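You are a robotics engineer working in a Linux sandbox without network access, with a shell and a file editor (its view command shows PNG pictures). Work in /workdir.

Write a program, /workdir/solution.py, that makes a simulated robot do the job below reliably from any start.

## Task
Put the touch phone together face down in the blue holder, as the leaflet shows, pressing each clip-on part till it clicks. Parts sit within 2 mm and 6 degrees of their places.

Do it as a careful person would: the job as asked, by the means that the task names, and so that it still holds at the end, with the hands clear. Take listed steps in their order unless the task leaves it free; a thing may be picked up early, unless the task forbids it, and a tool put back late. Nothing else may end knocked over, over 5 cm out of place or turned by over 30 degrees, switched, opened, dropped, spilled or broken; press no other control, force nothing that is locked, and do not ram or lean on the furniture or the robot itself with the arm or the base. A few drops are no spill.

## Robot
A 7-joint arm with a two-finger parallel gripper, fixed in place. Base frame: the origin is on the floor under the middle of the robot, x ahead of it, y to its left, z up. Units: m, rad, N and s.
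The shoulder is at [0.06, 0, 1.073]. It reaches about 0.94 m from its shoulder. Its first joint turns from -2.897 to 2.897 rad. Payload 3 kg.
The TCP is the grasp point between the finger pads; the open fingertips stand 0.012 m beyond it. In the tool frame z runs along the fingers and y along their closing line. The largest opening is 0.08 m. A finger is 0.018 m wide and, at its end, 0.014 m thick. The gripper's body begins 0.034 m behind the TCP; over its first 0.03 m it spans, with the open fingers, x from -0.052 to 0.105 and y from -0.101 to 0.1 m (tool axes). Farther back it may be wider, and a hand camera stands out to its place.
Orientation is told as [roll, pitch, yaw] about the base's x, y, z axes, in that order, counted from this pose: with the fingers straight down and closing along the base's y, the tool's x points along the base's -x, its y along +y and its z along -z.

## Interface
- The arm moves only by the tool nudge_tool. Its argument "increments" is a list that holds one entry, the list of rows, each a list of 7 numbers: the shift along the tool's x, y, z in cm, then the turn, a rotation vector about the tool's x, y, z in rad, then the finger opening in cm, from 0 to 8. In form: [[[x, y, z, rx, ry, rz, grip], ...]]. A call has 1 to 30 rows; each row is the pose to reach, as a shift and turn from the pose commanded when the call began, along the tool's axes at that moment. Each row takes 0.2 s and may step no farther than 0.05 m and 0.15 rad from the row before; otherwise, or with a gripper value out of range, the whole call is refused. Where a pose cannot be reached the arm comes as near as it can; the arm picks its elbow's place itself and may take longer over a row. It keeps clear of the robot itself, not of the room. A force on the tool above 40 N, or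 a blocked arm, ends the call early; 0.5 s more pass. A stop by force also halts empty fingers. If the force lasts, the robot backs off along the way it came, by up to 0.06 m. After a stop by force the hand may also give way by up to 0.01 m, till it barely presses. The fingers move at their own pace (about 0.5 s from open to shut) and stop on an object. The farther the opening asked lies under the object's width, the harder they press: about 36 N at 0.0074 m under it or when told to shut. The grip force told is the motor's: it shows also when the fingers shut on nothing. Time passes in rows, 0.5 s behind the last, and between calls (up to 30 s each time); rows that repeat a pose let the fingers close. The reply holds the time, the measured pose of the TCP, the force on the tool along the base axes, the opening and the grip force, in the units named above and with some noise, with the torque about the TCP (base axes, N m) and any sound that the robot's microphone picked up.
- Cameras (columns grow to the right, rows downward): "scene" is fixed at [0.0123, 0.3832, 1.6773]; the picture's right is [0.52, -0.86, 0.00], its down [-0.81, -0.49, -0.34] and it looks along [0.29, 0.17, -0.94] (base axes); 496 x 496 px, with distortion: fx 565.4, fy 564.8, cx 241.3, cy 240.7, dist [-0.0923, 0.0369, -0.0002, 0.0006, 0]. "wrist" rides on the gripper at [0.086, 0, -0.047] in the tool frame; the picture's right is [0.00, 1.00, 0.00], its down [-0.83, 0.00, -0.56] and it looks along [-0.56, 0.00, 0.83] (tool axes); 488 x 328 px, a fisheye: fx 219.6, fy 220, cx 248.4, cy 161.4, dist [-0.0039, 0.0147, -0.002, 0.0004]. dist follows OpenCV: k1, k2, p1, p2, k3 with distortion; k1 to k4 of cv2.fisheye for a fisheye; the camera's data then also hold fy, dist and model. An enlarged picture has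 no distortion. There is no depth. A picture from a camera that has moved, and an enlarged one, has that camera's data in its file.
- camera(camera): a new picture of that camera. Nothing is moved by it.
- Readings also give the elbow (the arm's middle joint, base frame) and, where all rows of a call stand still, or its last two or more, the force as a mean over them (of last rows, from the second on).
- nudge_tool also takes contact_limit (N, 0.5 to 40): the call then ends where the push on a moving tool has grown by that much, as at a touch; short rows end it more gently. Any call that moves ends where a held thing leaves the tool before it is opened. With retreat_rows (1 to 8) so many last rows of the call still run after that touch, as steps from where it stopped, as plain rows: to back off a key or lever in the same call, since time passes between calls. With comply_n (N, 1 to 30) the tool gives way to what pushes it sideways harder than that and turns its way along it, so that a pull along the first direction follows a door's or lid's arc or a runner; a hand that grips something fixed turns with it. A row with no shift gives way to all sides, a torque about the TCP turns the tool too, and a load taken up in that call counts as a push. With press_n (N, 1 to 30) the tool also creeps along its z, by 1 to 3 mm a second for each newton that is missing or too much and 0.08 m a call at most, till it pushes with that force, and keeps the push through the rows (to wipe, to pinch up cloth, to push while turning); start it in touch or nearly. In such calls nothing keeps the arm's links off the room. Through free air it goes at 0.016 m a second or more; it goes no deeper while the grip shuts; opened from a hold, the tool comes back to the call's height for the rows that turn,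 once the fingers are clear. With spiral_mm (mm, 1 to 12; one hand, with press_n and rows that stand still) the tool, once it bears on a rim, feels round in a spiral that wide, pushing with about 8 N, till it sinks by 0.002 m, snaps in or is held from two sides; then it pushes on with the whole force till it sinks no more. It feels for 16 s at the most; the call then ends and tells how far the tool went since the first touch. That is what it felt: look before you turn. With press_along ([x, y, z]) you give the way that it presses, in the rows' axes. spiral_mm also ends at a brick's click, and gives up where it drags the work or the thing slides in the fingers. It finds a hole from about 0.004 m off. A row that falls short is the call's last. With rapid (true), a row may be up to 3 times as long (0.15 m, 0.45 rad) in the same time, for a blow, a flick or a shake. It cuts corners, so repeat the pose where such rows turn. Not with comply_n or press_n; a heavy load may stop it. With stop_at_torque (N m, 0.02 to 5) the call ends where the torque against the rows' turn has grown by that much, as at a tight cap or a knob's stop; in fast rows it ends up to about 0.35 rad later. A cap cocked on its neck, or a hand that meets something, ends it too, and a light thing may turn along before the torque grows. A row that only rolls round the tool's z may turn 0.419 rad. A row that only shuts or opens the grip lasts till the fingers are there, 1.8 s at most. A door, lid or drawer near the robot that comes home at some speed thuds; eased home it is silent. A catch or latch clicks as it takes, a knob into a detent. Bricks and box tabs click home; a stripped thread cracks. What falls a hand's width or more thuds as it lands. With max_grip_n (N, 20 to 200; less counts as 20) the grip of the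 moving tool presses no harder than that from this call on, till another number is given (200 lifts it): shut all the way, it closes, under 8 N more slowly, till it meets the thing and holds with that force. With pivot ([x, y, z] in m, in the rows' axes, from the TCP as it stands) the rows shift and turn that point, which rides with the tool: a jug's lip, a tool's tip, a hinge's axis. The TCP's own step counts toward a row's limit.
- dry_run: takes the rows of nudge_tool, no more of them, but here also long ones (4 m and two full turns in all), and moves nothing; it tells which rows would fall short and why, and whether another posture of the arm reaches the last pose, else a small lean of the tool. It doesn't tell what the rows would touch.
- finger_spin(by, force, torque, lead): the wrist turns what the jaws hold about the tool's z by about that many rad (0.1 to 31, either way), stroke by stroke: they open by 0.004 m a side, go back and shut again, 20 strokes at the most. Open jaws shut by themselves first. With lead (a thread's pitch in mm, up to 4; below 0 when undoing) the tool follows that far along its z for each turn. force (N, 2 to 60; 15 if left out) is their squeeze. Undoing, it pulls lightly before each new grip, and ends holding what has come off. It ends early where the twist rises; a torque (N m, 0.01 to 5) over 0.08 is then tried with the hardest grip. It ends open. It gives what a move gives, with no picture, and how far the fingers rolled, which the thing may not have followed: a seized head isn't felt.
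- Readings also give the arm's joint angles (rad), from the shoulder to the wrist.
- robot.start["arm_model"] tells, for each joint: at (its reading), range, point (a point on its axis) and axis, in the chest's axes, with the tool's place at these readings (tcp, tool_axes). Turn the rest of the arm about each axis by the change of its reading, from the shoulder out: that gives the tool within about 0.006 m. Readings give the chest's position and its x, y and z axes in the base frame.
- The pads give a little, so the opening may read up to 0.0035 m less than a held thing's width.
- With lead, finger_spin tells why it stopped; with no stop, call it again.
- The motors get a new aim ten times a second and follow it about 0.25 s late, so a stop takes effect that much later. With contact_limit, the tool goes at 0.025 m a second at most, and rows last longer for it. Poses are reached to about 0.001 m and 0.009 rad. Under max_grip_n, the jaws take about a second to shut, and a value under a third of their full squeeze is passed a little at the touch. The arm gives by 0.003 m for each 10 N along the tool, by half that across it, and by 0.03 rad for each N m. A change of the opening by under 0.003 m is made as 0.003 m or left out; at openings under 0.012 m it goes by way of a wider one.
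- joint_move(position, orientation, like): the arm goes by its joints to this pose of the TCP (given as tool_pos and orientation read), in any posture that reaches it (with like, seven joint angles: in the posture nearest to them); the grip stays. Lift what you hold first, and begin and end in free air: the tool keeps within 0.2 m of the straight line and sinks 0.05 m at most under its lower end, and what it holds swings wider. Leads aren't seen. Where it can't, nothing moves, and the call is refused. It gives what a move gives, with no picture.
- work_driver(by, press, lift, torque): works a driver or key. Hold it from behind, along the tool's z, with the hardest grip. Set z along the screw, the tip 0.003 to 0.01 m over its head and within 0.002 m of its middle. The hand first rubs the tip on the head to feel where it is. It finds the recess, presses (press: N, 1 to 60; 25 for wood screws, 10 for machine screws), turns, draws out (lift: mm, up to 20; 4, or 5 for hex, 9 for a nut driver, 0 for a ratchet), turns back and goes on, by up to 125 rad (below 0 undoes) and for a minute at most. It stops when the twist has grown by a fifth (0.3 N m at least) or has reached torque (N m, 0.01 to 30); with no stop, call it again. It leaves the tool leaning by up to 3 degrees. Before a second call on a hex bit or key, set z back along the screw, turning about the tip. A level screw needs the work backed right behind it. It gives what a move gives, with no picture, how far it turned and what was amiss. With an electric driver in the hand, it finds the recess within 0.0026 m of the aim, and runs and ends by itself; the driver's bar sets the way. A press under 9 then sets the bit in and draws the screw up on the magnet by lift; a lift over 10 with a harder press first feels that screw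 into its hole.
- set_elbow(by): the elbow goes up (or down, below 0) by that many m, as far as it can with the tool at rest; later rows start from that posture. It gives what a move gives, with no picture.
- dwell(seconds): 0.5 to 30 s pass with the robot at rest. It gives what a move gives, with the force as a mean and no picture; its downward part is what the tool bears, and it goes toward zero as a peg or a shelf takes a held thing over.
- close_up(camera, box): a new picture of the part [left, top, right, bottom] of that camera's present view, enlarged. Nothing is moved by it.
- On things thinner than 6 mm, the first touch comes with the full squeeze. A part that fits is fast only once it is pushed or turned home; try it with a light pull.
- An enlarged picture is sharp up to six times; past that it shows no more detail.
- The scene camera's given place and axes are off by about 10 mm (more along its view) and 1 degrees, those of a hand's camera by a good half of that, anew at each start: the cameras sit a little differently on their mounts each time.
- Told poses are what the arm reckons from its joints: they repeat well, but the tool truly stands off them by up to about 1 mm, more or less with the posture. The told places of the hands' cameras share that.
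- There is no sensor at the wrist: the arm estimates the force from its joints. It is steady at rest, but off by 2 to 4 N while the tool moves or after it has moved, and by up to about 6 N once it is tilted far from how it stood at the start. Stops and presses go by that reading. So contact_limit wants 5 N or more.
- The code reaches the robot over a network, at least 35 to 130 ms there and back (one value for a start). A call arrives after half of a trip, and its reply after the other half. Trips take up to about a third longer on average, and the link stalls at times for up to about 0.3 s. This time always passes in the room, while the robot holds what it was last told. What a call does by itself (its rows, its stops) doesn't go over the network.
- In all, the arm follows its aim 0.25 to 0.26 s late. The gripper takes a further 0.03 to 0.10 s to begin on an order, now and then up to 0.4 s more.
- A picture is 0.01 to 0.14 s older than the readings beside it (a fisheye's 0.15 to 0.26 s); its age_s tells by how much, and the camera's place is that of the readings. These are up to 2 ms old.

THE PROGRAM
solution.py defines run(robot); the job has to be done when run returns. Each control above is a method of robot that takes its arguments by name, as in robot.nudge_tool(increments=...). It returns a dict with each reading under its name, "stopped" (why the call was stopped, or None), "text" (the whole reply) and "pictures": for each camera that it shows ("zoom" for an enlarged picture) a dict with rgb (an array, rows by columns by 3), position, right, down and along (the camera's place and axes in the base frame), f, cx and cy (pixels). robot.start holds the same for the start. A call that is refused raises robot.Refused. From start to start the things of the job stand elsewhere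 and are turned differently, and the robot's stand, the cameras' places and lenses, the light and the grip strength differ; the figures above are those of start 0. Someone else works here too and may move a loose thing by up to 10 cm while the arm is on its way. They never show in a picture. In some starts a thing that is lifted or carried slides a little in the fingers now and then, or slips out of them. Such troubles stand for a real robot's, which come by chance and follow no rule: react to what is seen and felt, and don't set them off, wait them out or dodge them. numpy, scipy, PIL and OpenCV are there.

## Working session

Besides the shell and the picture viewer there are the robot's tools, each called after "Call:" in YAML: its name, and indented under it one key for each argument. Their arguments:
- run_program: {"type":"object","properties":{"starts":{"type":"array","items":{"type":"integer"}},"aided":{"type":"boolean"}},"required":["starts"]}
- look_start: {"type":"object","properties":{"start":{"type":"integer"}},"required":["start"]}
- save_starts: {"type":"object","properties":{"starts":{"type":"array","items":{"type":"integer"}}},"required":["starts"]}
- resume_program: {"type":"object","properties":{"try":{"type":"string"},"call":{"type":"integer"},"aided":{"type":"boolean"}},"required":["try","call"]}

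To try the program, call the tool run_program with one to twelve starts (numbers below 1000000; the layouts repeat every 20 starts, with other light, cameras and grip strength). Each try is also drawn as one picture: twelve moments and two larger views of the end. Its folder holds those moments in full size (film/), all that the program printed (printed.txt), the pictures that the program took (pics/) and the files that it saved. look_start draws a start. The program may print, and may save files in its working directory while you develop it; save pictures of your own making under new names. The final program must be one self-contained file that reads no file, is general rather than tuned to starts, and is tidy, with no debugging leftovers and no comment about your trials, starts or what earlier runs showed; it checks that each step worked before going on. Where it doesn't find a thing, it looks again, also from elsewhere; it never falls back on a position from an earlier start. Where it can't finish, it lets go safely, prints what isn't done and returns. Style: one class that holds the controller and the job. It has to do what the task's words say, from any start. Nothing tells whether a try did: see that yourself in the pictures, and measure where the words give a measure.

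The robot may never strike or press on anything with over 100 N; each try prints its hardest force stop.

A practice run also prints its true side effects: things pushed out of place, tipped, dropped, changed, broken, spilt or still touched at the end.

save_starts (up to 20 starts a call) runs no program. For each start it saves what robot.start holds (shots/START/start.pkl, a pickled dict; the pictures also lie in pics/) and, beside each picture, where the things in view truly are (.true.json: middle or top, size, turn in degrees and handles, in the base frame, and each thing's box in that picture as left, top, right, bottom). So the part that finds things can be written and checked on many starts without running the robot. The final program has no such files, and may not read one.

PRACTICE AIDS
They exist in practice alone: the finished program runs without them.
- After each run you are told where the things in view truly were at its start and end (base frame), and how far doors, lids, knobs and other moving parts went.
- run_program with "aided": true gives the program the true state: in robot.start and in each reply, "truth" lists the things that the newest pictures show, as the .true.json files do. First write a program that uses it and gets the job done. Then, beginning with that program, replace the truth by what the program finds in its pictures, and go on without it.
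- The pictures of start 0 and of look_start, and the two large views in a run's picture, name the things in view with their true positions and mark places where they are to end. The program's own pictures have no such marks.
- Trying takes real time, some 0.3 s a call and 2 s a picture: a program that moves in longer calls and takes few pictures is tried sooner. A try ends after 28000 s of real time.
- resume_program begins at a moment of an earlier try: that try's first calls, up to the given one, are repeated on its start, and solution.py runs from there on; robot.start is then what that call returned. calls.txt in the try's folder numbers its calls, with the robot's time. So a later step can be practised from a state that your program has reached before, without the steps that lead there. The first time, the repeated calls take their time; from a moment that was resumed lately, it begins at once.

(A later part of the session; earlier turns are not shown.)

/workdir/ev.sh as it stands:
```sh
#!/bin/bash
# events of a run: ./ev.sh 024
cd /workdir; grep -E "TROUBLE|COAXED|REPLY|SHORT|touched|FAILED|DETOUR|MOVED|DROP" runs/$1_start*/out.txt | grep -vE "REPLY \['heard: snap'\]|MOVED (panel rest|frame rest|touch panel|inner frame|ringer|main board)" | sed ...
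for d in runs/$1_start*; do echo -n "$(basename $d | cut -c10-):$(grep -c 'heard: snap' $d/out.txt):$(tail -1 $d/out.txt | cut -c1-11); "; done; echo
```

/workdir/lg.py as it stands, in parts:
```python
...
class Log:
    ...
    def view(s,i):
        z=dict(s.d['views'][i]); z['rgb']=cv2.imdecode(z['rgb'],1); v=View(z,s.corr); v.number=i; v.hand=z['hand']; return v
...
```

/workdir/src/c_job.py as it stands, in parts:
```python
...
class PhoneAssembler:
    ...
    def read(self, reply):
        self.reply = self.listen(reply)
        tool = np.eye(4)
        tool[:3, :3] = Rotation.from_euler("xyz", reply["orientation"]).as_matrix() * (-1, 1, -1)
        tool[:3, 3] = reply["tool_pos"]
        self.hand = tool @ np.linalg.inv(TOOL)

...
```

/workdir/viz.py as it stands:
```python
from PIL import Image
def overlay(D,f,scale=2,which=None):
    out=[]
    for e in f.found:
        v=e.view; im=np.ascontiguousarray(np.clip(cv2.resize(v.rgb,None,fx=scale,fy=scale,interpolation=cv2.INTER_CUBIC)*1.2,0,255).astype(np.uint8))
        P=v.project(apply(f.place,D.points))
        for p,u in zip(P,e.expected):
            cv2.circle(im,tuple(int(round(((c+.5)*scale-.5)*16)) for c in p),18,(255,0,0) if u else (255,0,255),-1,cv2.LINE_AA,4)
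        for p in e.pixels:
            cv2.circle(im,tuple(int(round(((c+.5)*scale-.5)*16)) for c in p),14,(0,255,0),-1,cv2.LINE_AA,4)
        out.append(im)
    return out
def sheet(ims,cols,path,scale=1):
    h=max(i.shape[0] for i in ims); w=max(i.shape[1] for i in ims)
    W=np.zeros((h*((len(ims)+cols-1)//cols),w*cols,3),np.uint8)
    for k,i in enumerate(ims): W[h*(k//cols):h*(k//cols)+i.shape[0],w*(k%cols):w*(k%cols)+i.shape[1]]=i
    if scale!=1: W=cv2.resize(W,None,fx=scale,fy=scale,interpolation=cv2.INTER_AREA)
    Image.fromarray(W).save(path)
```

View /workdir/pics/o.png

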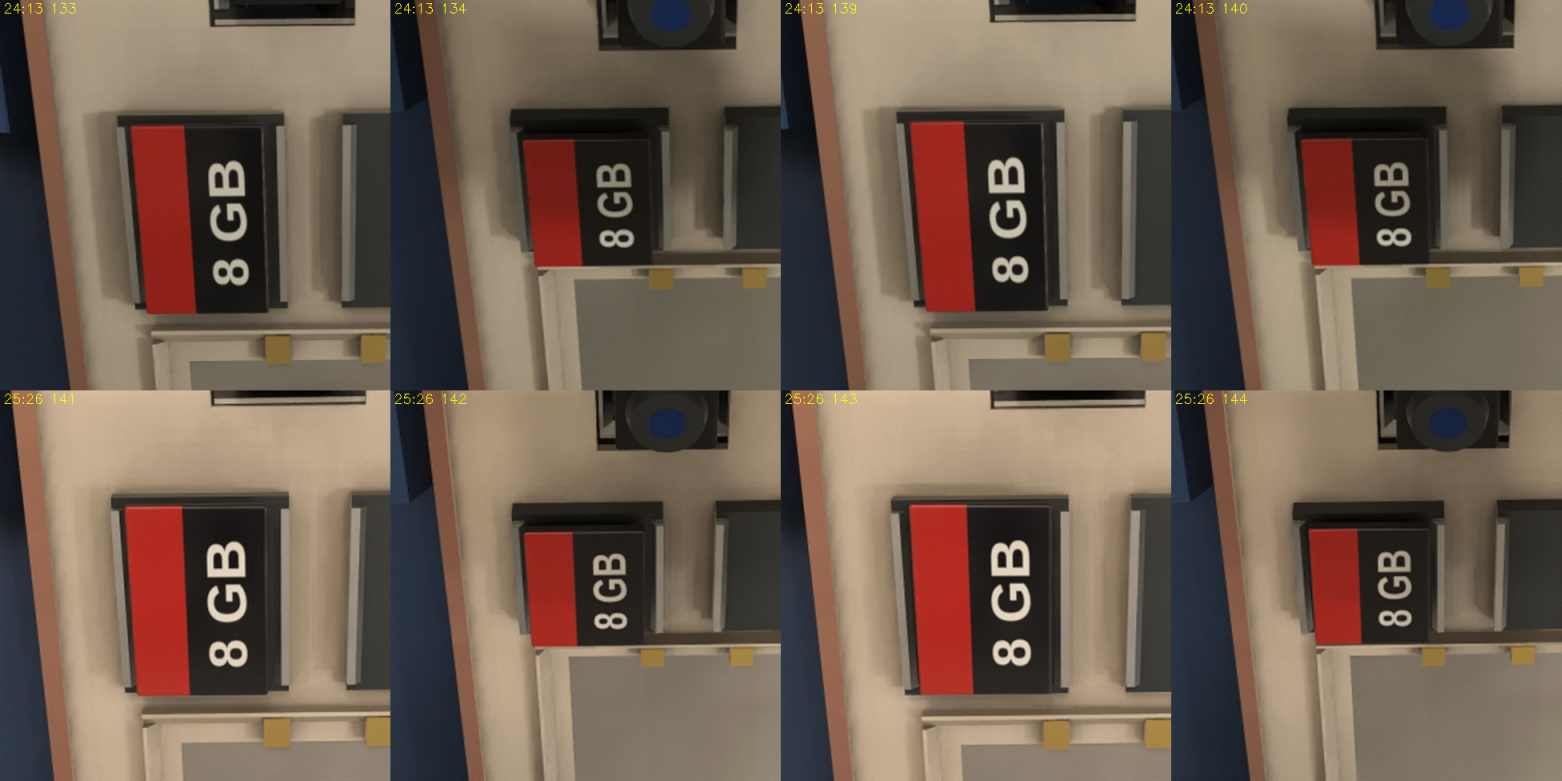

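Call:
run_program:
  starts: [33,37,39,40,41,42,44,45]
  aided: true

```text
start 33: the program ran to its end; ended at 867 s after 552 calls; force stops 0; side effects: none; picture: runs/031_start33/film.png
truly, at the start (base frame, m): touch panel middle [0.062, 0.695, 0.76], turned -45.0 degrees; white display module middle [0.121, 0.754, 0.757], turned -45.0 degrees; earpiece middle [0.141, 0.609, 0.757], turned -43.0 degrees; home button middle [0.176, 0.576, 0.757], turned -43.0 degrees; main board middle [0.177, 0.811, 0.757], turned -45.0 degrees; ringer middle [0.172, 0.641, 0.758], turned -43.0 degrees; coin motor middle [0.207, 0.608, 0.758], turned -43.0 degrees; shield can middle [0.211, 0.543, 0.757], turned -43.0 degrees; square camera middle [0.246, 0.51, 0.76], turned -43.0 degrees; inner frame middle [0.321, 0.412, 0.759], turned -43.0 degrees; yellow sim card middle [0.241, 0.575, 0.756], turned -43.0 degrees; memory card middle [0.276, 0.542, 0.756], turned -43.0 degrees; teal battery middle [0.378, 0.474, 0.758], turned -43.0 degrees; rose gold cover middle [0.434, 0.534, 0.759], turned -43.0 degrees; frame rest middle [0.378, 0.474, 0.75], turned -43.0 degrees; green charging lead middle [0.489, 0.298, 0.742]
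truly, at the end (base frame, m): touch panel middle [0.28, 0.661, 0.762], turned -45.0 degrees; inner frame middle [0.28, 0.661, 0.766], turned -45.0 degrees; rose gold cover middle [0.28, 0.661, 0.771], turned -45.0 degrees; small parts rest middle [0.209, 0.576, 0.748], turned -43.0 degrees; panel rest middle [0.121, 0.754, 0.748], turned -45.0 degrees; frame rest middle [0.378, 0.473, 0.75], turned -43.0 degrees; leaflet middle [0.409, 0.79, 0.873], turned -45.0 degrees

start 37: the program ran to its end; ended at 849 s after 552 calls; force stops 0; side effects: none; picture: runs/031_start37/film.png
truly, at the start (base frame, m): touch panel middle [0.585, 0.498, 0.76], turned -90.0 degrees; white display module middle [0.669, 0.498, 0.757], turned -90.0 degrees; earpiece middle [0.567, 0.392, 0.757], turned -90.0 degrees; home button middle [0.567, 0.344, 0.757], turned -90.0 degrees; main board middle [0.749, 0.498, 0.757], turned -90.0 degrees; ringer middle [0.611, 0.392, 0.758], turned -90.0 degrees; coin motor middle [0.611, 0.344, 0.758], turned -90.0 degrees; shield can middle [0.567, 0.296, 0.757], turned -90.0 degrees; square camera middle [0.567, 0.248, 0.76], turned -90.0 degrees; inner frame middle [0.566, 0.128, 0.759], turned -88.0 degrees; yellow sim card middle [0.611, 0.296, 0.756], turned -90.0 degrees; memory card middle [0.611, 0.248, 0.756], turned -90.0 degrees; teal battery middle [0.65, 0.131, 0.758], turned -88.0 degrees; rose gold cover middle [0.732, 0.133, 0.759], turned -88.0 degrees; small parts rest middle [0.589, 0.32, 0.748], turned -90.0 degrees
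truly, at the end (base frame, m): touch panel middle [0.716, 0.321, 0.762], turned -90.0 degrees; inner frame middle [0.716, 0.321, 0.766], turned -90.0 degrees; rose gold cover middle [0.716, 0.321, 0.771], turned -90.0 degrees; small parts rest middle [0.589, 0.32, 0.748], turned -90.0 degrees; panel rest middle [0.67, 0.497, 0.748], turned -90.0 degrees; frame rest middle [0.651, 0.131, 0.75], turned -89.0 degrees; leaflet middle [0.902, 0.349, 0.873], turned -90.0 degrees

start 39: the program ran to its end; ended at 832 s after 567 calls; force stops 0; side effects: none; picture: runs/031_start39/film.png
truly, at the start (base frame, m): touch panel middle [0.225, 0.718, 0.76], turned -45.0 degrees; white display module middle [0.284, 0.777, 0.757], turned -45.0 degrees; earpiece middle [0.301, 0.643, 0.757], turned -45.0 degrees; home button middle [0.334, 0.609, 0.757], turned -45.0 degrees; main board middle [0.341, 0.834, 0.757], turned -45.0 degrees; ringer middle [0.332, 0.674, 0.758], turned -45.0 degrees; coin motor middle [0.366, 0.64, 0.758], turned -45.0 degrees; shield can middle [0.368, 0.575, 0.757], turned -45.0 degrees; square camera middle [0.402, 0.541, 0.76], turned -45.0 degrees; inner frame middle [0.482, 0.452, 0.759], turned -48.0 degrees; yellow sim card middle [0.4, 0.606, 0.756], turned -45.0 degrees; memory card middle [0.433, 0.572, 0.756], turned -45.0 degrees; teal battery middle [0.544, 0.508, 0.758], turned -48.0 degrees; rose gold cover middle [0.605, 0.562, 0.759], turned -48.0 degrees
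truly, at the end (base frame, m): touch panel middle [0.456, 0.697, 0.762], turned -45.0 degrees; inner frame middle [0.456, 0.697, 0.766], turned -45.0 degrees; rose gold cover middle [0.456, 0.697, 0.771], turned -45.0 degrees; small parts rest middle [0.367, 0.607, 0.748], turned -45.0 degrees; panel rest middle [0.285, 0.778, 0.748], turned -45.0 degrees; frame rest middle [0.544, 0.508, 0.75], turned -48.0 degrees; leaflet middle [0.585, 0.826, 0.873], turned -45.0 degrees; green wide plug middle [0.711, 0.415, 0.744], turned -45.0 degrees; green charging lead middle [0.666, 0.334, 0.742]

start 40: the program ran to its end; ended at 825 s after 553 calls; force stops 0; side effects: none; picture: runs/031_start40/film.png
truly, at the start (base frame, m): touch panel middle [0.132, 0.695, 0.76], turned -45.0 degrees; white display module middle [0.192, 0.754, 0.757], turned -45.0 degrees; earpiece middle [0.194, 0.607, 0.757], turned -45.0 degrees; home button middle [0.228, 0.573, 0.757], turned -45.0 degrees; main board middle [0.248, 0.811, 0.757], turned -45.0 degrees; ringer middle [0.226, 0.639, 0.758], turned -45.0 degrees; coin motor middle [0.26, 0.605, 0.758], turned -45.0 degrees; shield can middle [0.262, 0.54, 0.757], turned -45.0 degrees; square camera middle [0.296, 0.506, 0.76], turned -45.0 degrees; inner frame middle [0.384, 0.443, 0.759], turned -45.0 degrees; yellow sim card middle [0.293, 0.571, 0.756], turned -45.0 degrees; memory card middle [0.327, 0.537, 0.756], turned -45.0 degrees; teal battery middle [0.443, 0.503, 0.758], turned -45.0 degrees; rose gold cover middle [0.501, 0.561, 0.759], turned -45.0 degrees; small parts rest middle [0.261, 0.572, 0.748], turned -45.0 degrees
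truly, at the end (base frame, m): touch panel middle [0.351, 0.662, 0.762], turned -45.0 degrees; inner frame middle [0.351, 0.662, 0.766], turned -45.0 degrees; rose gold cover middle [0.351, 0.662, 0.771], turned -45.0 degrees; small parts rest middle [0.261, 0.572, 0.748], turned -45.0 degrees; panel rest middle [0.192, 0.756, 0.748], turned -45.0 degrees; frame rest middle [0.444, 0.503, 0.75], turned -45.0 degrees; leaflet middle [0.479, 0.79, 0.873], turned -45.0 degrees; green wide plug middle [0.605, 0.38, 0.744], turned -45.0 degrees; green charging lead middle [0.56, 0.298, 0.742]

start 41: the program ran to its end; ended at 657 s after 384 calls; force stops 5, the hardest at 51 N; side effects: none; picture: runs/031_start41/film.png
truly, at the start (base frame, m): touch panel middle [0.585, 0.348, 0.76], turned -90.0 degrees; white display module middle [0.669, 0.348, 0.757], turned -90.0 degrees; earpiece middle [0.554, 0.234, 0.757], turned -89.0 degrees; home button middle [0.554, 0.186, 0.757], turned -89.0 degrees; main board middle [0.749, 0.348, 0.757], turned -90.0 degrees; ringer middle [0.598, 0.234, 0.758], turned -89.0 degrees; shield can middle [0.555, 0.138, 0.757], turned -89.0 degrees; square camera middle [0.556, 0.09, 0.76], turned -89.0 degrees; inner frame middle [0.567, -0.038, 0.759], turned -89.0 degrees; yellow sim card middle [0.599, 0.138, 0.756], turned -89.0 degrees; memory card middle [0.6, 0.09, 0.756], turned -89.0 degrees; teal battery middle [0.651, -0.038, 0.758], turned -89.0 degrees; rose gold cover middle [0.733, -0.037, 0.759], turned -89.0 degrees; frame rest middle [0.651, -0.038, 0.75], turned -89.0 degrees; green charging lead middle [0.607, -0.235, 0.742]; green wide plug middle [0.696, -0.209, 0.744], turned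 -90.0 degrees
truly, at the end (base frame, m): touch panel middle [0.716, 0.17, 0.762], turned -90.0 degrees; main board middle [0.715, 0.169, 0.764], turned -90.0 degrees; ringer middle [0.598, 0.235, 0.758], turned -89.0 degrees; coin motor middle [0.598, 0.187, 0.758], turned -89.0 degrees; shield can middle [0.659, 0.159, 0.741], turned -90.0 degrees; square camera middle [0.723, 0.125, 0.767], turned -90.0 degrees; inner frame middle [0.567, -0.038, 0.759], turned -89.0 degrees; yellow sim card middle [0.599, 0.139, 0.756], turned -89.0 degrees; memory card middle [0.6, 0.091, 0.756], turned -89.0 degrees; teal battery middle [0.651, -0.038, 0.758], turned -89.0 degrees; rose gold cover middle [0.733, -0.037, 0.759], turned -89.0 degrees; small parts rest middle [0.577, 0.162, 0.748], turned -89.0 degrees; panel rest middle [0.669, 0.348, 0.748], turned -90.0 degrees; frame rest middle [0.651, -0.038, 0.75], turned -89.0 degrees; leaflet middle [0.9, 0.154, 0.873], turned -90.0 degrees; green wide plug middle [0.696, -0.209, 0.744], turned -90.0 degrees
 be brought home")
<run_path>.Trouble: the shield can could not be brought home

start 42: the program ran to its end; ended at 505 s after 328 calls; force stops 0; side effects: none; picture: runs/031_start42/film.png
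truly, at the start (base frame, m): touch panel middle [0.238, 0.66, 0.76], turned -45.0 degrees; white display module middle [0.298, 0.719, 0.757], turned -45.0 degrees; earpiece middle [0.322, 0.561, 0.757], turned -42.0 degrees; home button middle [0.358, 0.529, 0.757], turned -42.0 degrees; main board middle [0.354, 0.776, 0.757], turned -45.0 degrees; ringer middle [0.352, 0.594, 0.758], turned -42.0 degrees; coin motor middle [0.387, 0.562, 0.758], turned -42.0 degrees; shield can middle [0.394, 0.497, 0.757], turned -42.0 degrees; square camera middle [0.43, 0.465, 0.76], turned -42.0 degrees; inner frame middle [0.506, 0.374, 0.759], turned -52.0 degrees; yellow sim card middle [0.423, 0.53, 0.756], turned -42.0 degrees; memory card middle [0.459, 0.498, 0.756], turned -42.0 degrees; teal battery middle [0.573, 0.425, 0.758], turned -52.0 degrees; rose gold cover middle [0.638, 0.475, 0.759], turned -52.0 degrees; small parts rest middle [0.391, 0.529, 0.748], turned -42.0 degrees
truly, at the end (base frame, m): touch panel middle [0.457, 0.627, 0.762], turned -45.0 degrees; white display module middle [0.457, 0.627, 0.761], turned -45.0 degrees; main board middle [0.456, 0.627, 0.764], turned -45.0 degrees; ringer middle [0.352, 0.594, 0.758], turned -42.0 degrees; coin motor middle [0.387, 0.562, 0.758], turned -42.0 degrees; shield can middle [0.394, 0.497, 0.757], turned -42.0 degrees; square camera middle [0.493, 0.602, 0.768], turned -45.0 degrees; inner frame middle [0.506, 0.374, 0.759], turned -52.0 degrees; yellow sim card middle [0.423, 0.53, 0.756], turned -42.0 degrees; memory card middle [0.459, 0.498, 0.756], turned -42.0 degrees; teal battery middle [0.573, 0.425, 0.758], turned -52.0 degrees; rose gold cover middle [0.638, 0.475, 0.759], turned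 -52.0 degrees; small parts rest middle [0.391, 0.529, 0.748], turned -42.0 degrees; panel rest middle [0.298, 0.719, 0.748], turned -45.0 degrees; frame rest middle [0.573, 0.425, 0.75], turned -52.0 degrees; leaflet middle [0.585, 0.755, 0.873], turned -45.0 degrees
(f"the {part.name} was not found")
<run_path>.Trouble: the camera was not found

start 44: the program ran to its end; ended at 858 s after 555 calls; force stops 0; side effects: none; picture: runs/031_start44/film.png
truly, at the start (base frame, m): touch panel middle [0.168, 0.66, 0.76], turned -45.0 degrees; white display module middle [0.227, 0.719, 0.757], turned -45.0 degrees; earpiece middle [0.23, 0.572, 0.757], turned -45.0 degrees; home button middle [0.264, 0.538, 0.757], turned -45.0 degrees; main board middle [0.284, 0.776, 0.757], turned -45.0 degrees; ringer middle [0.261, 0.603, 0.758], turned -45.0 degrees; coin motor middle [0.295, 0.569, 0.758], turned -45.0 degrees; shield can middle [0.298, 0.504, 0.757], turned -45.0 degrees; square camera middle [0.332, 0.47, 0.76], turned -45.0 degrees; inner frame middle [0.419, 0.408, 0.759], turned -45.0 degrees; yellow sim card middle [0.329, 0.535, 0.756], turned -45.0 degrees; memory card middle [0.363, 0.501, 0.756], turned -45.0 degrees; teal battery middle [0.479, 0.467, 0.758], turned -45.0 degrees; rose gold cover middle [0.537, 0.525, 0.759], turned -45.0 degrees; frame rest middle [0.479, 0.467, 0.75], turned -45.0 degrees; green charging lead middle [0.595, 0.263, 0.742]
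truly, at the end (base frame, m): touch panel middle [0.385, 0.626, 0.762], turned -45.0 degrees; inner frame middle [0.385, 0.626, 0.766], turned -45.0 degrees; rose gold cover middle [0.385, 0.626, 0.771], turned -45.0 degrees; small parts rest middle [0.296, 0.537, 0.748], turned -45.0 degrees; panel rest middle [0.227, 0.719, 0.748], turned -45.0 degrees; frame rest middle [0.479, 0.468, 0.75], turned -45.0 degrees; leaflet middle [0.515, 0.755, 0.873], turned -45.0 degrees; green wide plug middle [0.64, 0.345, 0.744], turned -45.0 degrees; green charging lead middle [0.595, 0.263, 0.742]

start 45: the program ran to its end; ended at 843 s after 568 calls; force stops 0; side effects: none; picture: runs/031_start45/film.png
truly, at the start (base frame, m): touch panel middle [0.026, 0.73, 0.76], turned -45.0 degrees; white display module middle [0.086, 0.79, 0.757], turned -45.0 degrees; earpiece middle [0.088, 0.643, 0.757], turned -45.0 degrees; home button middle [0.122, 0.609, 0.757], turned -45.0 degrees; main board middle [0.142, 0.846, 0.757], turned -45.0 degrees; ringer middle [0.12, 0.674, 0.758], turned -45.0 degrees; coin motor middle [0.153, 0.64, 0.758], turned -45.0 degrees; shield can middle [0.156, 0.575, 0.757], turned -45.0 degrees; square camera middle [0.19, 0.541, 0.76], turned -45.0 degrees; inner frame middle [0.278, 0.465, 0.759], turned -43.0 degrees; yellow sim card middle [0.187, 0.606, 0.756], turned -45.0 degrees; memory card middle [0.221, 0.572, 0.756], turned -45.0 degrees; teal battery middle [0.335, 0.527, 0.758], turned -43.0 degrees; rose gold cover middle [0.391, 0.587, 0.759], turned -43.0 degrees; red charging lead middle [0.532, 0.256, 0.742]; green charging lead middle [0.454, 0.334, 0.742]
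truly, at the end (base frame, m): touch panel middle [0.244, 0.697, 0.762], turned -45.0 degrees; inner frame middle [0.244, 0.697, 0.766], turned -45.0 degrees; rose gold cover middle [0.244, 0.697, 0.771], turned -45.0 degrees; small parts rest middle [0.155, 0.607, 0.748], turned -45.0 degrees; panel rest middle [0.087, 0.789, 0.748], turned -45.0 degrees; frame rest middle [0.336, 0.527, 0.75], turned -43.0 degrees; leaflet middle [0.373, 0.826, 0.873], turned -45.0 degrees
```

```bash
cd /workdir; ./ev.sh 031 130; echo; sed -n '/===== camera/,$p' runs/031_start42/out.txt | grep -vE "drift|settle" | cut -c1-150 | head -40
```

```text
33:c159 COAXED earpiece [-0.42  0.22  1.71  0.    2.   -3.11] [0.5, 0.6, 6.1]
37:c281 COAXED shield can [-0.81  0.57  1.26  4.    2.   -0.11] [-3.0, -1.7, 3.9]
39:c98 REPLY ['stopped in row 6: the held thing left the tool; the commande']
39:c98 TROUBLE the display module was not lifted [-177.79  -96.91    3.54    2.     -5.     -1.92]
39:c393 COAXED coin motor [ 0.03  1.58  1.73  4.   -0.01 -2.57] [2.0, 0.8, 4.0]
39:c504 MOVED home button [425. 730. 761. -43.] [424. 730. 761. -46.]
39:c514 MOVED coin motor [479. 658. 769. -45.] [477. 657. 769. -34.]
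40:c406 COAXED memory card [ 0.4   0.02  0.35  2.    2.   -1.36] [-0.7, 1.3, -1.1]
41:c270 TROUBLE the shield can has slid in the fingers [-1.2   0.69 18.12  2.01 -7.    2.53]
41:c272 REPLY ['stopped in row 8: the held thing left the tool; the commande']
41:c282 touched [ 0.6   7.53 22.62 38.67  3.7  -6.94]
41:c282 TROUBLE the fingers found no room beside the shield can [ 10.84 -49.5    3.82  37.01   3.9   -5.55]
41:c290 MOVED square camera [725. 126. 769. -90.] [722. 125. 770. -90.]
41:c291 touched [ 0.2   6.79 22.29 34.1   0.62 -0.66]
41:c291 TROUBLE the fingers found no room beside the shield can [ 10.72 -50.05   3.82  33.     4.99  -0.56]
41:c292 MOVED square camera [722. 125. 770. -90.] [724. 125. 767. -90.]
41:c299 REPLY ['stopped in row 6: the force on the tool passed its limit at ']
41:c299 TROUBLE the arm was stopped on its way: stopped in row 6: the force on the tool passed its limit at 40 N (the readings are
41:c307 REPLY ['stopped in row 6: the force on the tool passed its limit at ']
41:c307 TROUBLE the arm was stopped on its way: stopped in row 6: the force on the tool passed its limit at 40 N (the readings are
41:c316 touched [ 0.84  7.56 22.76 38.8   3.95 -4.32]
41:c316 TROUBLE the fingers found no room beside the shield can [ 11.27 -49.23   3.72  35.02   9.92  -4.65]
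41:c324 MOVED square camera [724. 125. 767. -90.] [722. 126. 771. -90.]
41:c325 MOVED square camera [722. 126. 771. -90.] [724. 125. 768. -90.]
41:c325 touched [-0.09  6.84 22.61 39.06  4.95  0.85]
41:c325 TROUBLE the fingers found no room beside the shield can [ 10.44 -50.07   4.03  40.     4.03   1.44]
41:c334 touched [ 0.65  7.31 22.83 40.73 -0.61 -4.51]
41:c334 TROUBLE the fingers found no room beside the shield can [ 10.83 -49.6    3.72  37.01   4.92  -4.57]
41:c343 touched [-0.1   7.84 22.88 38.31  1.95  0.26]
41:c343 TROUBLE the fingers found no room beside the shield can [ 10.12 -49.03   3.82  35.    14.01   0.28]
41:c353 REPLY ['stopped in row 6: the force on the tool passed its limit at ']
41:c353 TROUBLE the arm was stopped on its way: stopped in row 6: the force on the tool passed its limit at 40 N (the readings are
41:c361 REPLY ['stopped in row 6: the force on the tool passed its limit at ']
41:c361 TROUBLE the arm was stopped on its way: stopped in row 6: the force on the tool passed its limit at 51 N (the readings are
41:c369 REPLY ['stopped in row 6: the force on the tool passed its limit at ']
41:c369 TROUBLE the arm was stopped on its way: stopped in row 6: the force on the tool passed its limit at 40 N (the readings are
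41:c370 FAILED     job.assemble() |     ~~~~~~~~~~~~^^ |   File "solution.py", line 1216, in assemble |     self.fit_part(part) | 
42:c316 FAILED py", line 1216, in assemble |     self.fit_part(part) |     ~~~~~~~~~~~~~^^^^^^ |   File "solution.py", line 1289, 
33:7:c552 DONE; 37:7:c552 DONE; 39:7:c567 DONE; 40:7:c553 DONE; 41:1:c381 MOVED ; 42:0:c325 MOVED ; 44:7:c555 DONE; 45:7:c568 DONE; 

c209 ===== camera
c213 base main board [-0.11 -0.08  0.07  0.13 -0.3  -0.31] q=0.94 w=0.89 fit#26 v73
c225 candidates 0.57[  95.2 -133.6   -2.   200. ] 0.47[45.2  9.2 -2.   0. ] 0.46[-32.4 -32.4  -2.  200. ]
c229 match camera 0.67 [  -0.06    0.02    0.41    0.01    0.07 -143.13] q=0.95 w=0.89 fit#27 v81
c232 gripped camera 0.0079 21.10 [-0.2, 0.2, 1.1] [-0.23  0.   -0.32]
c233 truth-in-hand [-0.28  0.49  2.9 ]
c233 held camera 0.0079 [ 0.4  -0.08 -0.05 -0.04  3.36 -0.43] q=0.84 w=0.43 fit#28 v83
c237 truth-in-hand [-0.14  0.49  2.2 ]
c237 hold camera 0.0000 v84
c239 lowered camera False [-0.32  0.05  1.47 -0.04  5.36 -2.35] 0.41 [-0.7, 0.4, 0.1]
c240 truth-in-hand [-0.05  0.07  1.8 ]
c240 hold camera 0.0000 v85
c246 match camera 0.48 [-0.58  0.1   1.24 -6.24  4.27 -0.09] q=0.95 w=0.90 fit#29 v86
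c246 match camera 0.46 [-0.6   0.1   1.23 -6.31  5.14  0.  ] q=0.95 w=0.90 fit#30 v86
c248 candidates 0.56[  42.99    7.22   10.   -628.32] 0.41[  58.99    8.82   10.   3141.59] 0.41[  71.79    4.02   -2.   2094.4 ]
c252 match camera 0.49 [  -1.57    0.74    9.86   20.28  133.9  -116.37] q=0.68 w=0.47 fit#31 v89
c256 match camera 0.0949 [ -11.51   -2.56   16.35 -722.72  107.01   53.71] q=0.80 w=0.76 fit#32 v91
c258 candidates 0.67[  42.99    8.02   10.   3141.59] 0.41[  61.39   12.82  -14.   1675.52]
c262 match camera 0.47 [-0.24 -0.07  9.79 -0.34  1.88 -0.87] q=0.91 w=0.82 fit#33 v94
c266 match camera 0.0605 [  -0.66    1.32    2.96 -166.45  -42.49  -42.9 ] q=0.49 w=0.49 fit#34 v96
c280 candidates 0.48[43.6 10.  -2.   0. ] 0.46[-32.4  34.   -2.  200. ] 0.44[  90.8 -136.    -2.  -200. ]
c284 match camera 0.36 [-3.05 -2.12 -0.32 -0.03  0.11 47.04] q=0.51 w=0.42 fit#35 v105
c288 match camera 0.37 [   0.59   -1.02    1.52    0.12   -0.03 -147.49] q=0.26 w=0.15 fit#36 v107
c292 match camera 0.19 [ 3.34  1.32 -2.64  0.06  0.   41.03] q=0.15 w=0.11 fit#37 v109
c304 candidates 0.54[  42.      6.     10.   3141.59] 0.47[  -34.8    -30.8    -14.   -2932.15] 0.46[  -30.      28.4     10.   -2932.15]
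c308 match camera 0.43 [ 0.74  1.98  9.69 10.21 -3.01  2.65] q=0.92 w=0.85 fit#38 v117
c312 match camera 0.33 [   2.84   -4.23    3.45 -176.33   -2.33 -199.13] q=0.58 w=0.55 fit#39 v119
c316 match camera 0.38 [  -0.33    6.26    3.49  210.15   14.54 -215.08] q=0.48 w=0.47 fit#40 v121
c316 FAILED py", line 1216, in assemble |     self.fit_part(part) |     ~~~~~~~~~~~~~^^^^^^ |   File "solution.py", line 1289, in fit_part |     super
c321 match stand 0.65 [-2.35  0.08  0.74 -0.07 -0.47  0.7 ] q=0.84 w=0.84 fit#41 v123
c324 stand 0.0357
c325 MOVED panel rest [260. 681. 748. -45.] [298. 719. 748. -45.]
```

```bash
cd /workdir && sed -n '/===== shield/,$p' runs/031_start41/out.txt | grep -vE "drift" | cut -c1-150 | head -70
```

```text
c254 ===== shield can
c258 base main board [ 0.68 -0.    0.03  0.09 -0.82 -3.48] q=0.98 w=0.97 fit#30 v90
c258 candidates 0.82[  31.6 -160.8   -2.     0. ] 0.40[ 232.8 -131.2   -2.     0. ]
c262 match shield can 0.83 [ 0.31 -0.08 -0.37  0.19  0.   12.42] q=0.99 w=0.98 fit#31 v92
c264 settle [-0.3   0.2   0.39 -2.19 -0.   -0.9 ]
c265 gripped shield can 0.0171 19.90 [-1.0, 0.4, 1.5] [0.3  0.   1.51]
c266 truth-in-hand [ 0.3  -0.08  2.6 ]
c266 held shield can 0.0171 [-0.61 -0.21  0.09  4.44  4.05  3.81] q=1.00 w=1.00 fit#32 v94
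c270 truth-in-hand [ 0.22 -0.42  0.6 ]
c270 hold shield can 3.90 v95
c270 TROUBLE the shield can has slid in the fingers [-1.2   0.69 18.12  2.01 -7.    2.53]
c272 REPLY ['stopped in row 8: the held thing left the tool; the commande']
c276 candidates 0.66[ 10.86 -58.01 -14.     0.  ] 0.41[ 24.46 -58.01 -14.     0.  ]
c280 match shield can 0.73 [ -0.61   0.94 -15.78  -1.65   0.18   1.4 ] q=0.93 w=0.84 fit#33 v97
c282 touched [ 0.6   7.53 22.62 38.67  3.7  -6.94]
c282 TROUBLE the fingers found no room beside the shield can [ 10.84 -49.5    3.82  37.01   3.9   -5.55]
c285 candidates 0.68[ 10.25 -57.87 -14.     0.  ]
c289 match shield can 0.75 [  0.18   1.01 -15.46  -1.1    4.37   0.18] q=0.86 w=0.70 fit#34 v100
c290 MOVED square camera [725. 126. 769. -90.] [722. 125. 770. -90.]
c291 touched [ 0.2   6.79 22.29 34.1   0.62 -0.66]
c291 TROUBLE the fingers found no room beside the shield can [ 10.72 -50.05   3.82  33.     4.99  -0.56]
c292 MOVED square camera [722. 125. 770. -90.] [724. 125. 767. -90.]
c294 candidates 0.70[ 10.43 -56.86 -14.     0.  ] 0.41[ 24.03 -56.86 -14.     0.  ]
c298 match shield can 0.76 [  0.17  -0.07 -15.39  -2.06  -1.33   0.52] q=0.86 w=0.71 fit#35 v103
c299 REPLY ['stopped in row 6: the force on the tool passed its limit at ']
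c299 TROUBLE the arm was stopped on its way: stopped in row 6: the force on the tool passed its limit at 40 N (the readings are from after the stop); 
c302 candidates 0.70[ 10.59 -57.73 -14.     0.  ] 0.42[ 24.19 -57.73 -14.     0.  ]
c306 match shield can 0.74 [ -0.06   0.75 -15.69   1.96   5.25   1.16] q=0.96 w=0.91 fit#36 v106
c307 REPLY ['stopped in row 6: the force on the tool passed its limit at ']
c307 TROUBLE the arm was stopped on its way: stopped in row 6: the force on the tool passed its limit at 40 N (the readings are from after the stop); 
c310 candidates 0.65[ 10.53 -57.78 -14.     0.  ]
c314 match shield can 0.68 [ -0.24   0.9  -16.    -3.76   5.98  -0.21] q=0.88 w=0.84 fit#37 v109
c316 touched [ 0.84  7.56 22.76 38.8   3.95 -4.32]
c316 TROUBLE the fingers found no room beside the shield can [ 11.27 -49.23   3.72  35.02   9.92  -4.65]
c319 candidates 0.63[ 10.29 -57.68 -14.     0.  ]
c323 match shield can 0.75 [  0.26   0.79 -15.59   0.94  -0.93   0.57] q=0.91 w=0.82 fit#38 v112
c324 MOVED square camera [724. 125. 767. -90.] [722. 126. 771. -90.]
c325 MOVED square camera [722. 126. 771. -90.] [724. 125. 768. -90.]
c325 touched [-0.09  6.84 22.61 39.06  4.95  0.85]
c325 TROUBLE the fingers found no room beside the shield can [ 10.44 -50.07   4.03  40.     4.03   1.44]
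c328 candidates 0.71[ 10.55 -56.89 -14.     0.  ] 0.41[ 24.15 -56.89 -14.     0.  ]
c332 match shield can 0.76 [ -0.5   -0.11 -16.07  -3.71   5.53   0.05] q=0.98 w=0.96 fit#39 v115
c334 touched [ 0.65  7.31 22.83 40.73 -0.61 -4.51]
c334 TROUBLE the fingers found no room beside the shield can [ 10.83 -49.6    3.72  37.01   4.92  -4.57]
c337 candidates 0.62[ 10.85 -57.   -14.     0.  ]
c341 match shield can 0.74 [ -0.91   0.06 -16.03  -3.32  12.05   0.26] q=0.97 w=0.94 fit#40 v118
c343 touched [-0.1   7.84 22.88 38.31  1.95  0.26]
c343 TROUBLE the fingers found no room beside the shield can [ 10.12 -49.03   3.82  35.    14.01   0.28]
c348 candidates 0.65[ 10.74 -57.74 -14.     0.  ]
c352 match shield can 0.75 [ -0.53   0.58 -15.85  -1.77   6.45  -0.22] q=0.98 w=0.95 fit#41 v122
c353 REPLY ['stopped in row 6: the force on the tool passed its limit at ']
c353 TROUBLE the arm was stopped on its way: stopped in row 6: the force on the tool passed its limit at 40 N (the readings are from after the stop); 
c356 candidates 0.68[ 10.21 -57.15 -14.     0.  ]
c360 match shield can 0.77 [  0.19   0.15 -15.44  -0.57   4.7    0.09] q=0.86 w=0.69 fit#42 v125
c361 REPLY ['stopped in row 6: the force on the tool passed its limit at ']
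c361 TROUBLE the arm was stopped on its way: stopped in row 6: the force on the tool passed its limit at 51 N (the readings are from after the stop); 
c364 candidates 0.75[ 10.4 -57.  -14.    0. ] 0.42[  24.    -57.    -14.   3141.59]
c368 match shield can 0.74 [ -0.3   -0.01 -16.04  -4.41   7.7    1.67] q=1.00 w=1.00 fit#43 v128
c369 REPLY ['stopped in row 6: the force on the tool passed its limit at ']
c369 TROUBLE the arm was stopped on its way: stopped in row 6: the force on the tool passed its limit at 40 N (the readings are from after the stop); 
c370 FAILED     job.assemble() |     ~~~~~~~~~~~~^^ |   File "solution.py", line 1216, in assemble |     self.fit_part(part) |     ~~~~~~~~~~~~~^^^^^^
c377 match stand 0.73 [-0.03 -0.16  1.02 -0.02 -0.07 -0.76] q=0.83 w=0.83 fit#44 v131
c380 stand 0.0357
c381 MOVED panel rest [645. 348. 748. -90.] [669. 348. 748. -90.]
```

```bash
cd /workdir; grep -H -B3 -E "has slid|was not lifted|not in the fingers" runs/0*/out.txt | grep -E "truth-in|TROUBLE| held " | sed 's/runs.//; s/.out.txt//' | cut -c1-140 | tail -50; grep -E "^c(26[5-9]|27[0-3]) " runs/031_start41/replies.txt | sed -E 's/\| (orientation|ft_torque|mean force|joint[a-z ]*)[^|]*//g' | cut -c1-260; grep -E "^c(9[6-9]) " runs/031_start39/replies.txt | sed -E 's/\| (orientation|ft_torque|mean force|joint[a-z ]*)[^|]*//g' | cut -c1-300
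```

```text
012_start2-c301 held inner frame 0.0564 0.52 [  4.04  -0.73   0.1   -0.24 -10.15  -0.34] q=0.65 w=0.24 fit#42 v101
012_start2:c301 TROUBLE the inner frame has slid in the fingers [-0.15 -0.2  21.11  3.    3.   -3.32]
012_start2:c389 TROUBLE the coin motor was not lifted [   44.     -13.96    10.31    -7.87    -3.13 -1575.32]
012_start3-c391 REPLY ['stopped in row 3: the held thing left the tool; the commande']
012_start3:c391 TROUBLE the memory card was not lifted [  71.96 -105.17    0.85   -2.      0.01   -5.81]
012_start4-c214 held camera 0.0080 0.41 [ 0.22  0.1  -0.01 -0.19  1.91  0.05] q=0.80 w=0.29 fit#30 v75
012_start4-c216 truth-in-hand [-0.21  0.23  1.4 ]
012_start4-c216 held camera 0.0080 0.34 [ 1.52  0.76 -0.05 -0.75 -0.88  0.17] q=0.42 w=0.43 fit#31 v76
012_start4:c216 TROUBLE the camera has slid in the fingers [42.66  7.6  22.43 -2.   -0.01  5.66]
012_start4-c236 truth-in-hand [0.55 0.39 0.87]
012_start4-c236 held camera 0.0080 0.37 [-0.54  0.19  0.03 -0.09 -1.94  0.07] q=0.37 w=0.29 fit#34 v82
012_start4:c236 TROUBLE the camera has slid in the fingers [-180.17 -159.35   25.95   42.     -0.3   -14.34]
012_start4-c410 truth-in-hand [ 0.14 -0.53  1.  ]
012_start4-c410 held memory card 0.0101 0.36 [ 2.74  0.02 -0.12  0.13 -3.51 -0.52] q=0.81 w=0.50 fit#62 v130
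012_start4:c410 TROUBLE the memory card has slid in the fingers [  71.99 -104.78   22.83   -3.      0.     -0.34]
012_start5:c131 TROUBLE the display module was not lifted [  0.29   0.49   2.21  -3.03  -2.96 -23.38]
012_start5:c149 TROUBLE the display module was not lifted [-177.8   -56.88    0.22   19.02   -1.81   19.65]
012_start5:c165 TROUBLE the display module was not lifted [-176.86  -54.28    0.61   12.      1.99   -1.38]
012_start5:c182 TROUBLE the display module was not lifted [-177.75  -57.01    0.32   14.     -0.04   -6.37]
012_start5:c199 TROUBLE the display module was not lifted [-177.1   -56.39    0.41    7.03    4.96  -11.39]
012_start6:c410 TROUBLE the sim card was not lifted [  46.25 -117.35   -0.7     4.      0.22  108.23]
012_start6:c427 TROUBLE the sim card was not lifted [  47.31 -122.91   -0.9     0.09   -4.     45.23]
012_start6-c444 REPLY ['stopped in row 3: the held thing left the tool; the commande']
012_start6:c444 TROUBLE the sim card was not lifted [  46.41 -122.75   -0.9     2.      0.05   45.23]
012_start6-c462 REPLY ['stopped in row 3: the held thing left the tool; the commande']
012_start6:c462 TROUBLE the sim card was not lifted [  46.8  -121.39    2.      8.96    2.16   35.23]
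012_start6-c481 REPLY ['stopped in row 3: the held thing left the tool; the commande']
012_start6:c481 TROUBLE the sim card was not lifted [  46.95 -119.08    1.4     7.06   -4.91   24.25]
012_start6-c499 REPLY ['stopped in row 3: the held thing left the tool; the commande']
012_start6:c499 TROUBLE the sim card was not lifted [  47.07 -115.6     1.7     2.01   -3.99    5.24]
013_start10-c462 held battery 0.0370 [ 0.27  0.2   0.03 -7.1  -1.54 -0.4 ] q=1.00 w=1.00 fit#54 v159
013_start10-c466 truth-in-hand [ 0.4  -0.38  0.  ]
013_start10:c466 TROUBLE the battery has slid in the fingers [-12.99   0.27  22.25   7.99  -2.02  -6.19]
013_start2-c393 held memory card 0.0101 [ 0.27 -0.3  -0.03  0.41 -0.85  2.12] q=1.00 w=1.00 fit#46 v137
013_start2-c397 truth-in-hand [-0.71 -0.89  3.  ]
013_start2:c397 TROUBLE the memory card has slid in the fingers [23.81 15.28 22.73  5.    0.    0.51]
025_start26-c107 held home button 0.0070 [-0.2   0.08 -0.   -5.93 -0.05 -0.19] q=0.95 w=0.78 fit#12 v42
025_start26-c111 truth-in-hand [ 0.16 -0.47  1.3 ]
025_start26:c111 TROUBLE the home button has slid in the fingers [  -46.05    -0.57    17.3      4.71    -1.55 -1563.05]
025_start26-c125 held home button 0.0070 [-0.22 -0.28 -0.05 -8.29 -0.1   0.05] q=1.00 w=1.00 fit#14 v46
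025_start26-c129 truth-in-hand [ 0.11 -0.23 -0.1 ]
025_start26:c129 TROUBLE the home button has slid in the fingers [  -45.58     0.08    17.7      3.93    10.21 -1571.02]
029_start29:c71 TROUBLE the earpiece is not in the fingers [   16.6      0.22     6.85     1.57     1.57 -1567.58]
031_start39-c97 truth-in-hand [0.17 0.05 2.9 ]
031_start39-c97 held display module 0.0489 [-0.16  0.01  0.06 -4.39 -3.77  1.45] q=1.00 w=1.00 fit#10 v38
031_start39-c98 REPLY ['stopped in row 6: the held thing left the tool; the commande']
031_start39:c98 TROUBLE the display module was not lifted [-177.79  -96.91    3.54    2.     -5.     -1.92]
031_start41-c266 held shield can 0.0171 [-0.61 -0.21  0.09  4.44  4.05  3.81] q=1.00 w=1.00 fit#32 v94
031_start41-c270 truth-in-hand [ 0.22 -0.42  0.6 ]
031_start41:c270 TROUBLE the shield can has slid in the fingers [-1.2   0.69 18.12  2.01 -7.    2.53]
c265 nudge_tool 6 [0. 0. 0. 0. 0. 0. 0.] {'max_grip_n': 20} STOP= None | clock: 421.1 | tool_pos: [0.5551, 0.1383, 0.7664] | ft_force: [-1.0, 0.4, 1.5] | grip_width: 0.0171 | grip_force: 19.9 
c267 nudge_tool 6 [-0.   0.  -0.7 -0.  -0.   0.   0. ] {} STOP= None | clock: 423.1 | tool_pos: [0.5552, 0.1382, 0.7732] | ft_force: [-0.2, 1.5, -0.4] | grip_width: 0.0171 | grip_force: 19.1 
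c268 nudge_tool 5 [-0.  0. -2. -0.  0. -0.  0.] {} STOP= None | clock: 424.8 | tool_pos: [0.5555, 0.1378, 0.7928] | ft_force: [-1.5, 1.9, -0.4] | grip_width: 0.0171 | grip_force: 19.2 
c269 nudge_tool 17 [ -3.1  -16.16   0.46  -0.     0.     0.02   0.  ] {} STOP= None | clock: 428.8 | tool_pos: [0.7164, 0.1713, 0.7884] | ft_force: [-1.9, 0.7, 2.2] | grip_width: 0.0171 | grip_force: 19.8 
c271 dwell 1 [] {'seconds': 0.5} STOP= None | clock: 430.4 | tool_pos: [0.7164, 0.1713, 0.7884] | ft_force: [-1.9, 0.7, 2.1] | grip_width: 0.0171 | grip_force: 19.4 
c272 nudge_tool 17 [ 3.36 16.12  0.85  0.   -0.01 -0.01  0.  ] {} STOP= stopped in row 8: the held thing left the tool; the commanded pose is now the measured one | clock: 432.4 | tool_pos: [0.6353, 0.1543, 0.7963] | ft_force: [0.0, 0.1, 1.0] | grip_width: 0.0
c273 nudge_tool 6 [0.  0.  0.  0.  0.  0.  0.6] {} STOP= None | clock: 434.5 | tool_pos: [0.6355, 0.1542, 0.7962] | ft_force: [-0.3, 0.3, 1.0] | grip_width: 0.0061 | grip_force: 0.1 
c96 nudge_tool 6 [0. 0. 0. 0. 0. 0. 0.] {'max_grip_n': 20} STOP= None | clock: 148.2 | tool_pos: [0.2628, 0.7551, 0.7671] | ft_force: [-0.1, 1.3, -0.1] | grip_width: 0.0489 | grip_force: 20.6 
c98 nudge_tool 6 [ 0.   0.  -0.7 -0.   0.  -0.   0. ] {} STOP= stopped in row 6: the held thing left the tool; the commanded pose is now the measured one | clock: 149.9 | tool_pos: [0.2623, 0.7547, 0.7737] | ft_force: [-0.7, 1.3, -0.9] | grip_width: 0.0367 | grip_force: 0.1 | stopped in row 6: the h
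c99 nudge_tool 6 [0.   0.   0.   0.   0.   0.   4.27] {} STOP= None | clock: 151.8 | tool_pos: [0.2623, 0.7547, 0.7737] | ft_force: [-0.6, 1.3, -0.5] | grip_width: 0.0432 | grip_force: 0.1 
```

```bash
cd /workdir && python3 - <<'E'
exec(open('lg.py').read())
ims=[]
for r,vs in (('31:41',(94,95,97,98)),('31:42',(81,82,86,87))):
    G=Log(r)
    for a in vs:
        i=np.ascontiguousarray(G.view(a).rgb.astype(np.uint8)); cv2.putText(i,r+' %d'%a,(4,16),0,.55,(255,255,0),1); ims.append(i)
sheet(ims,4,'pics/o.png',.8)
E
```

```text
(no output)
```

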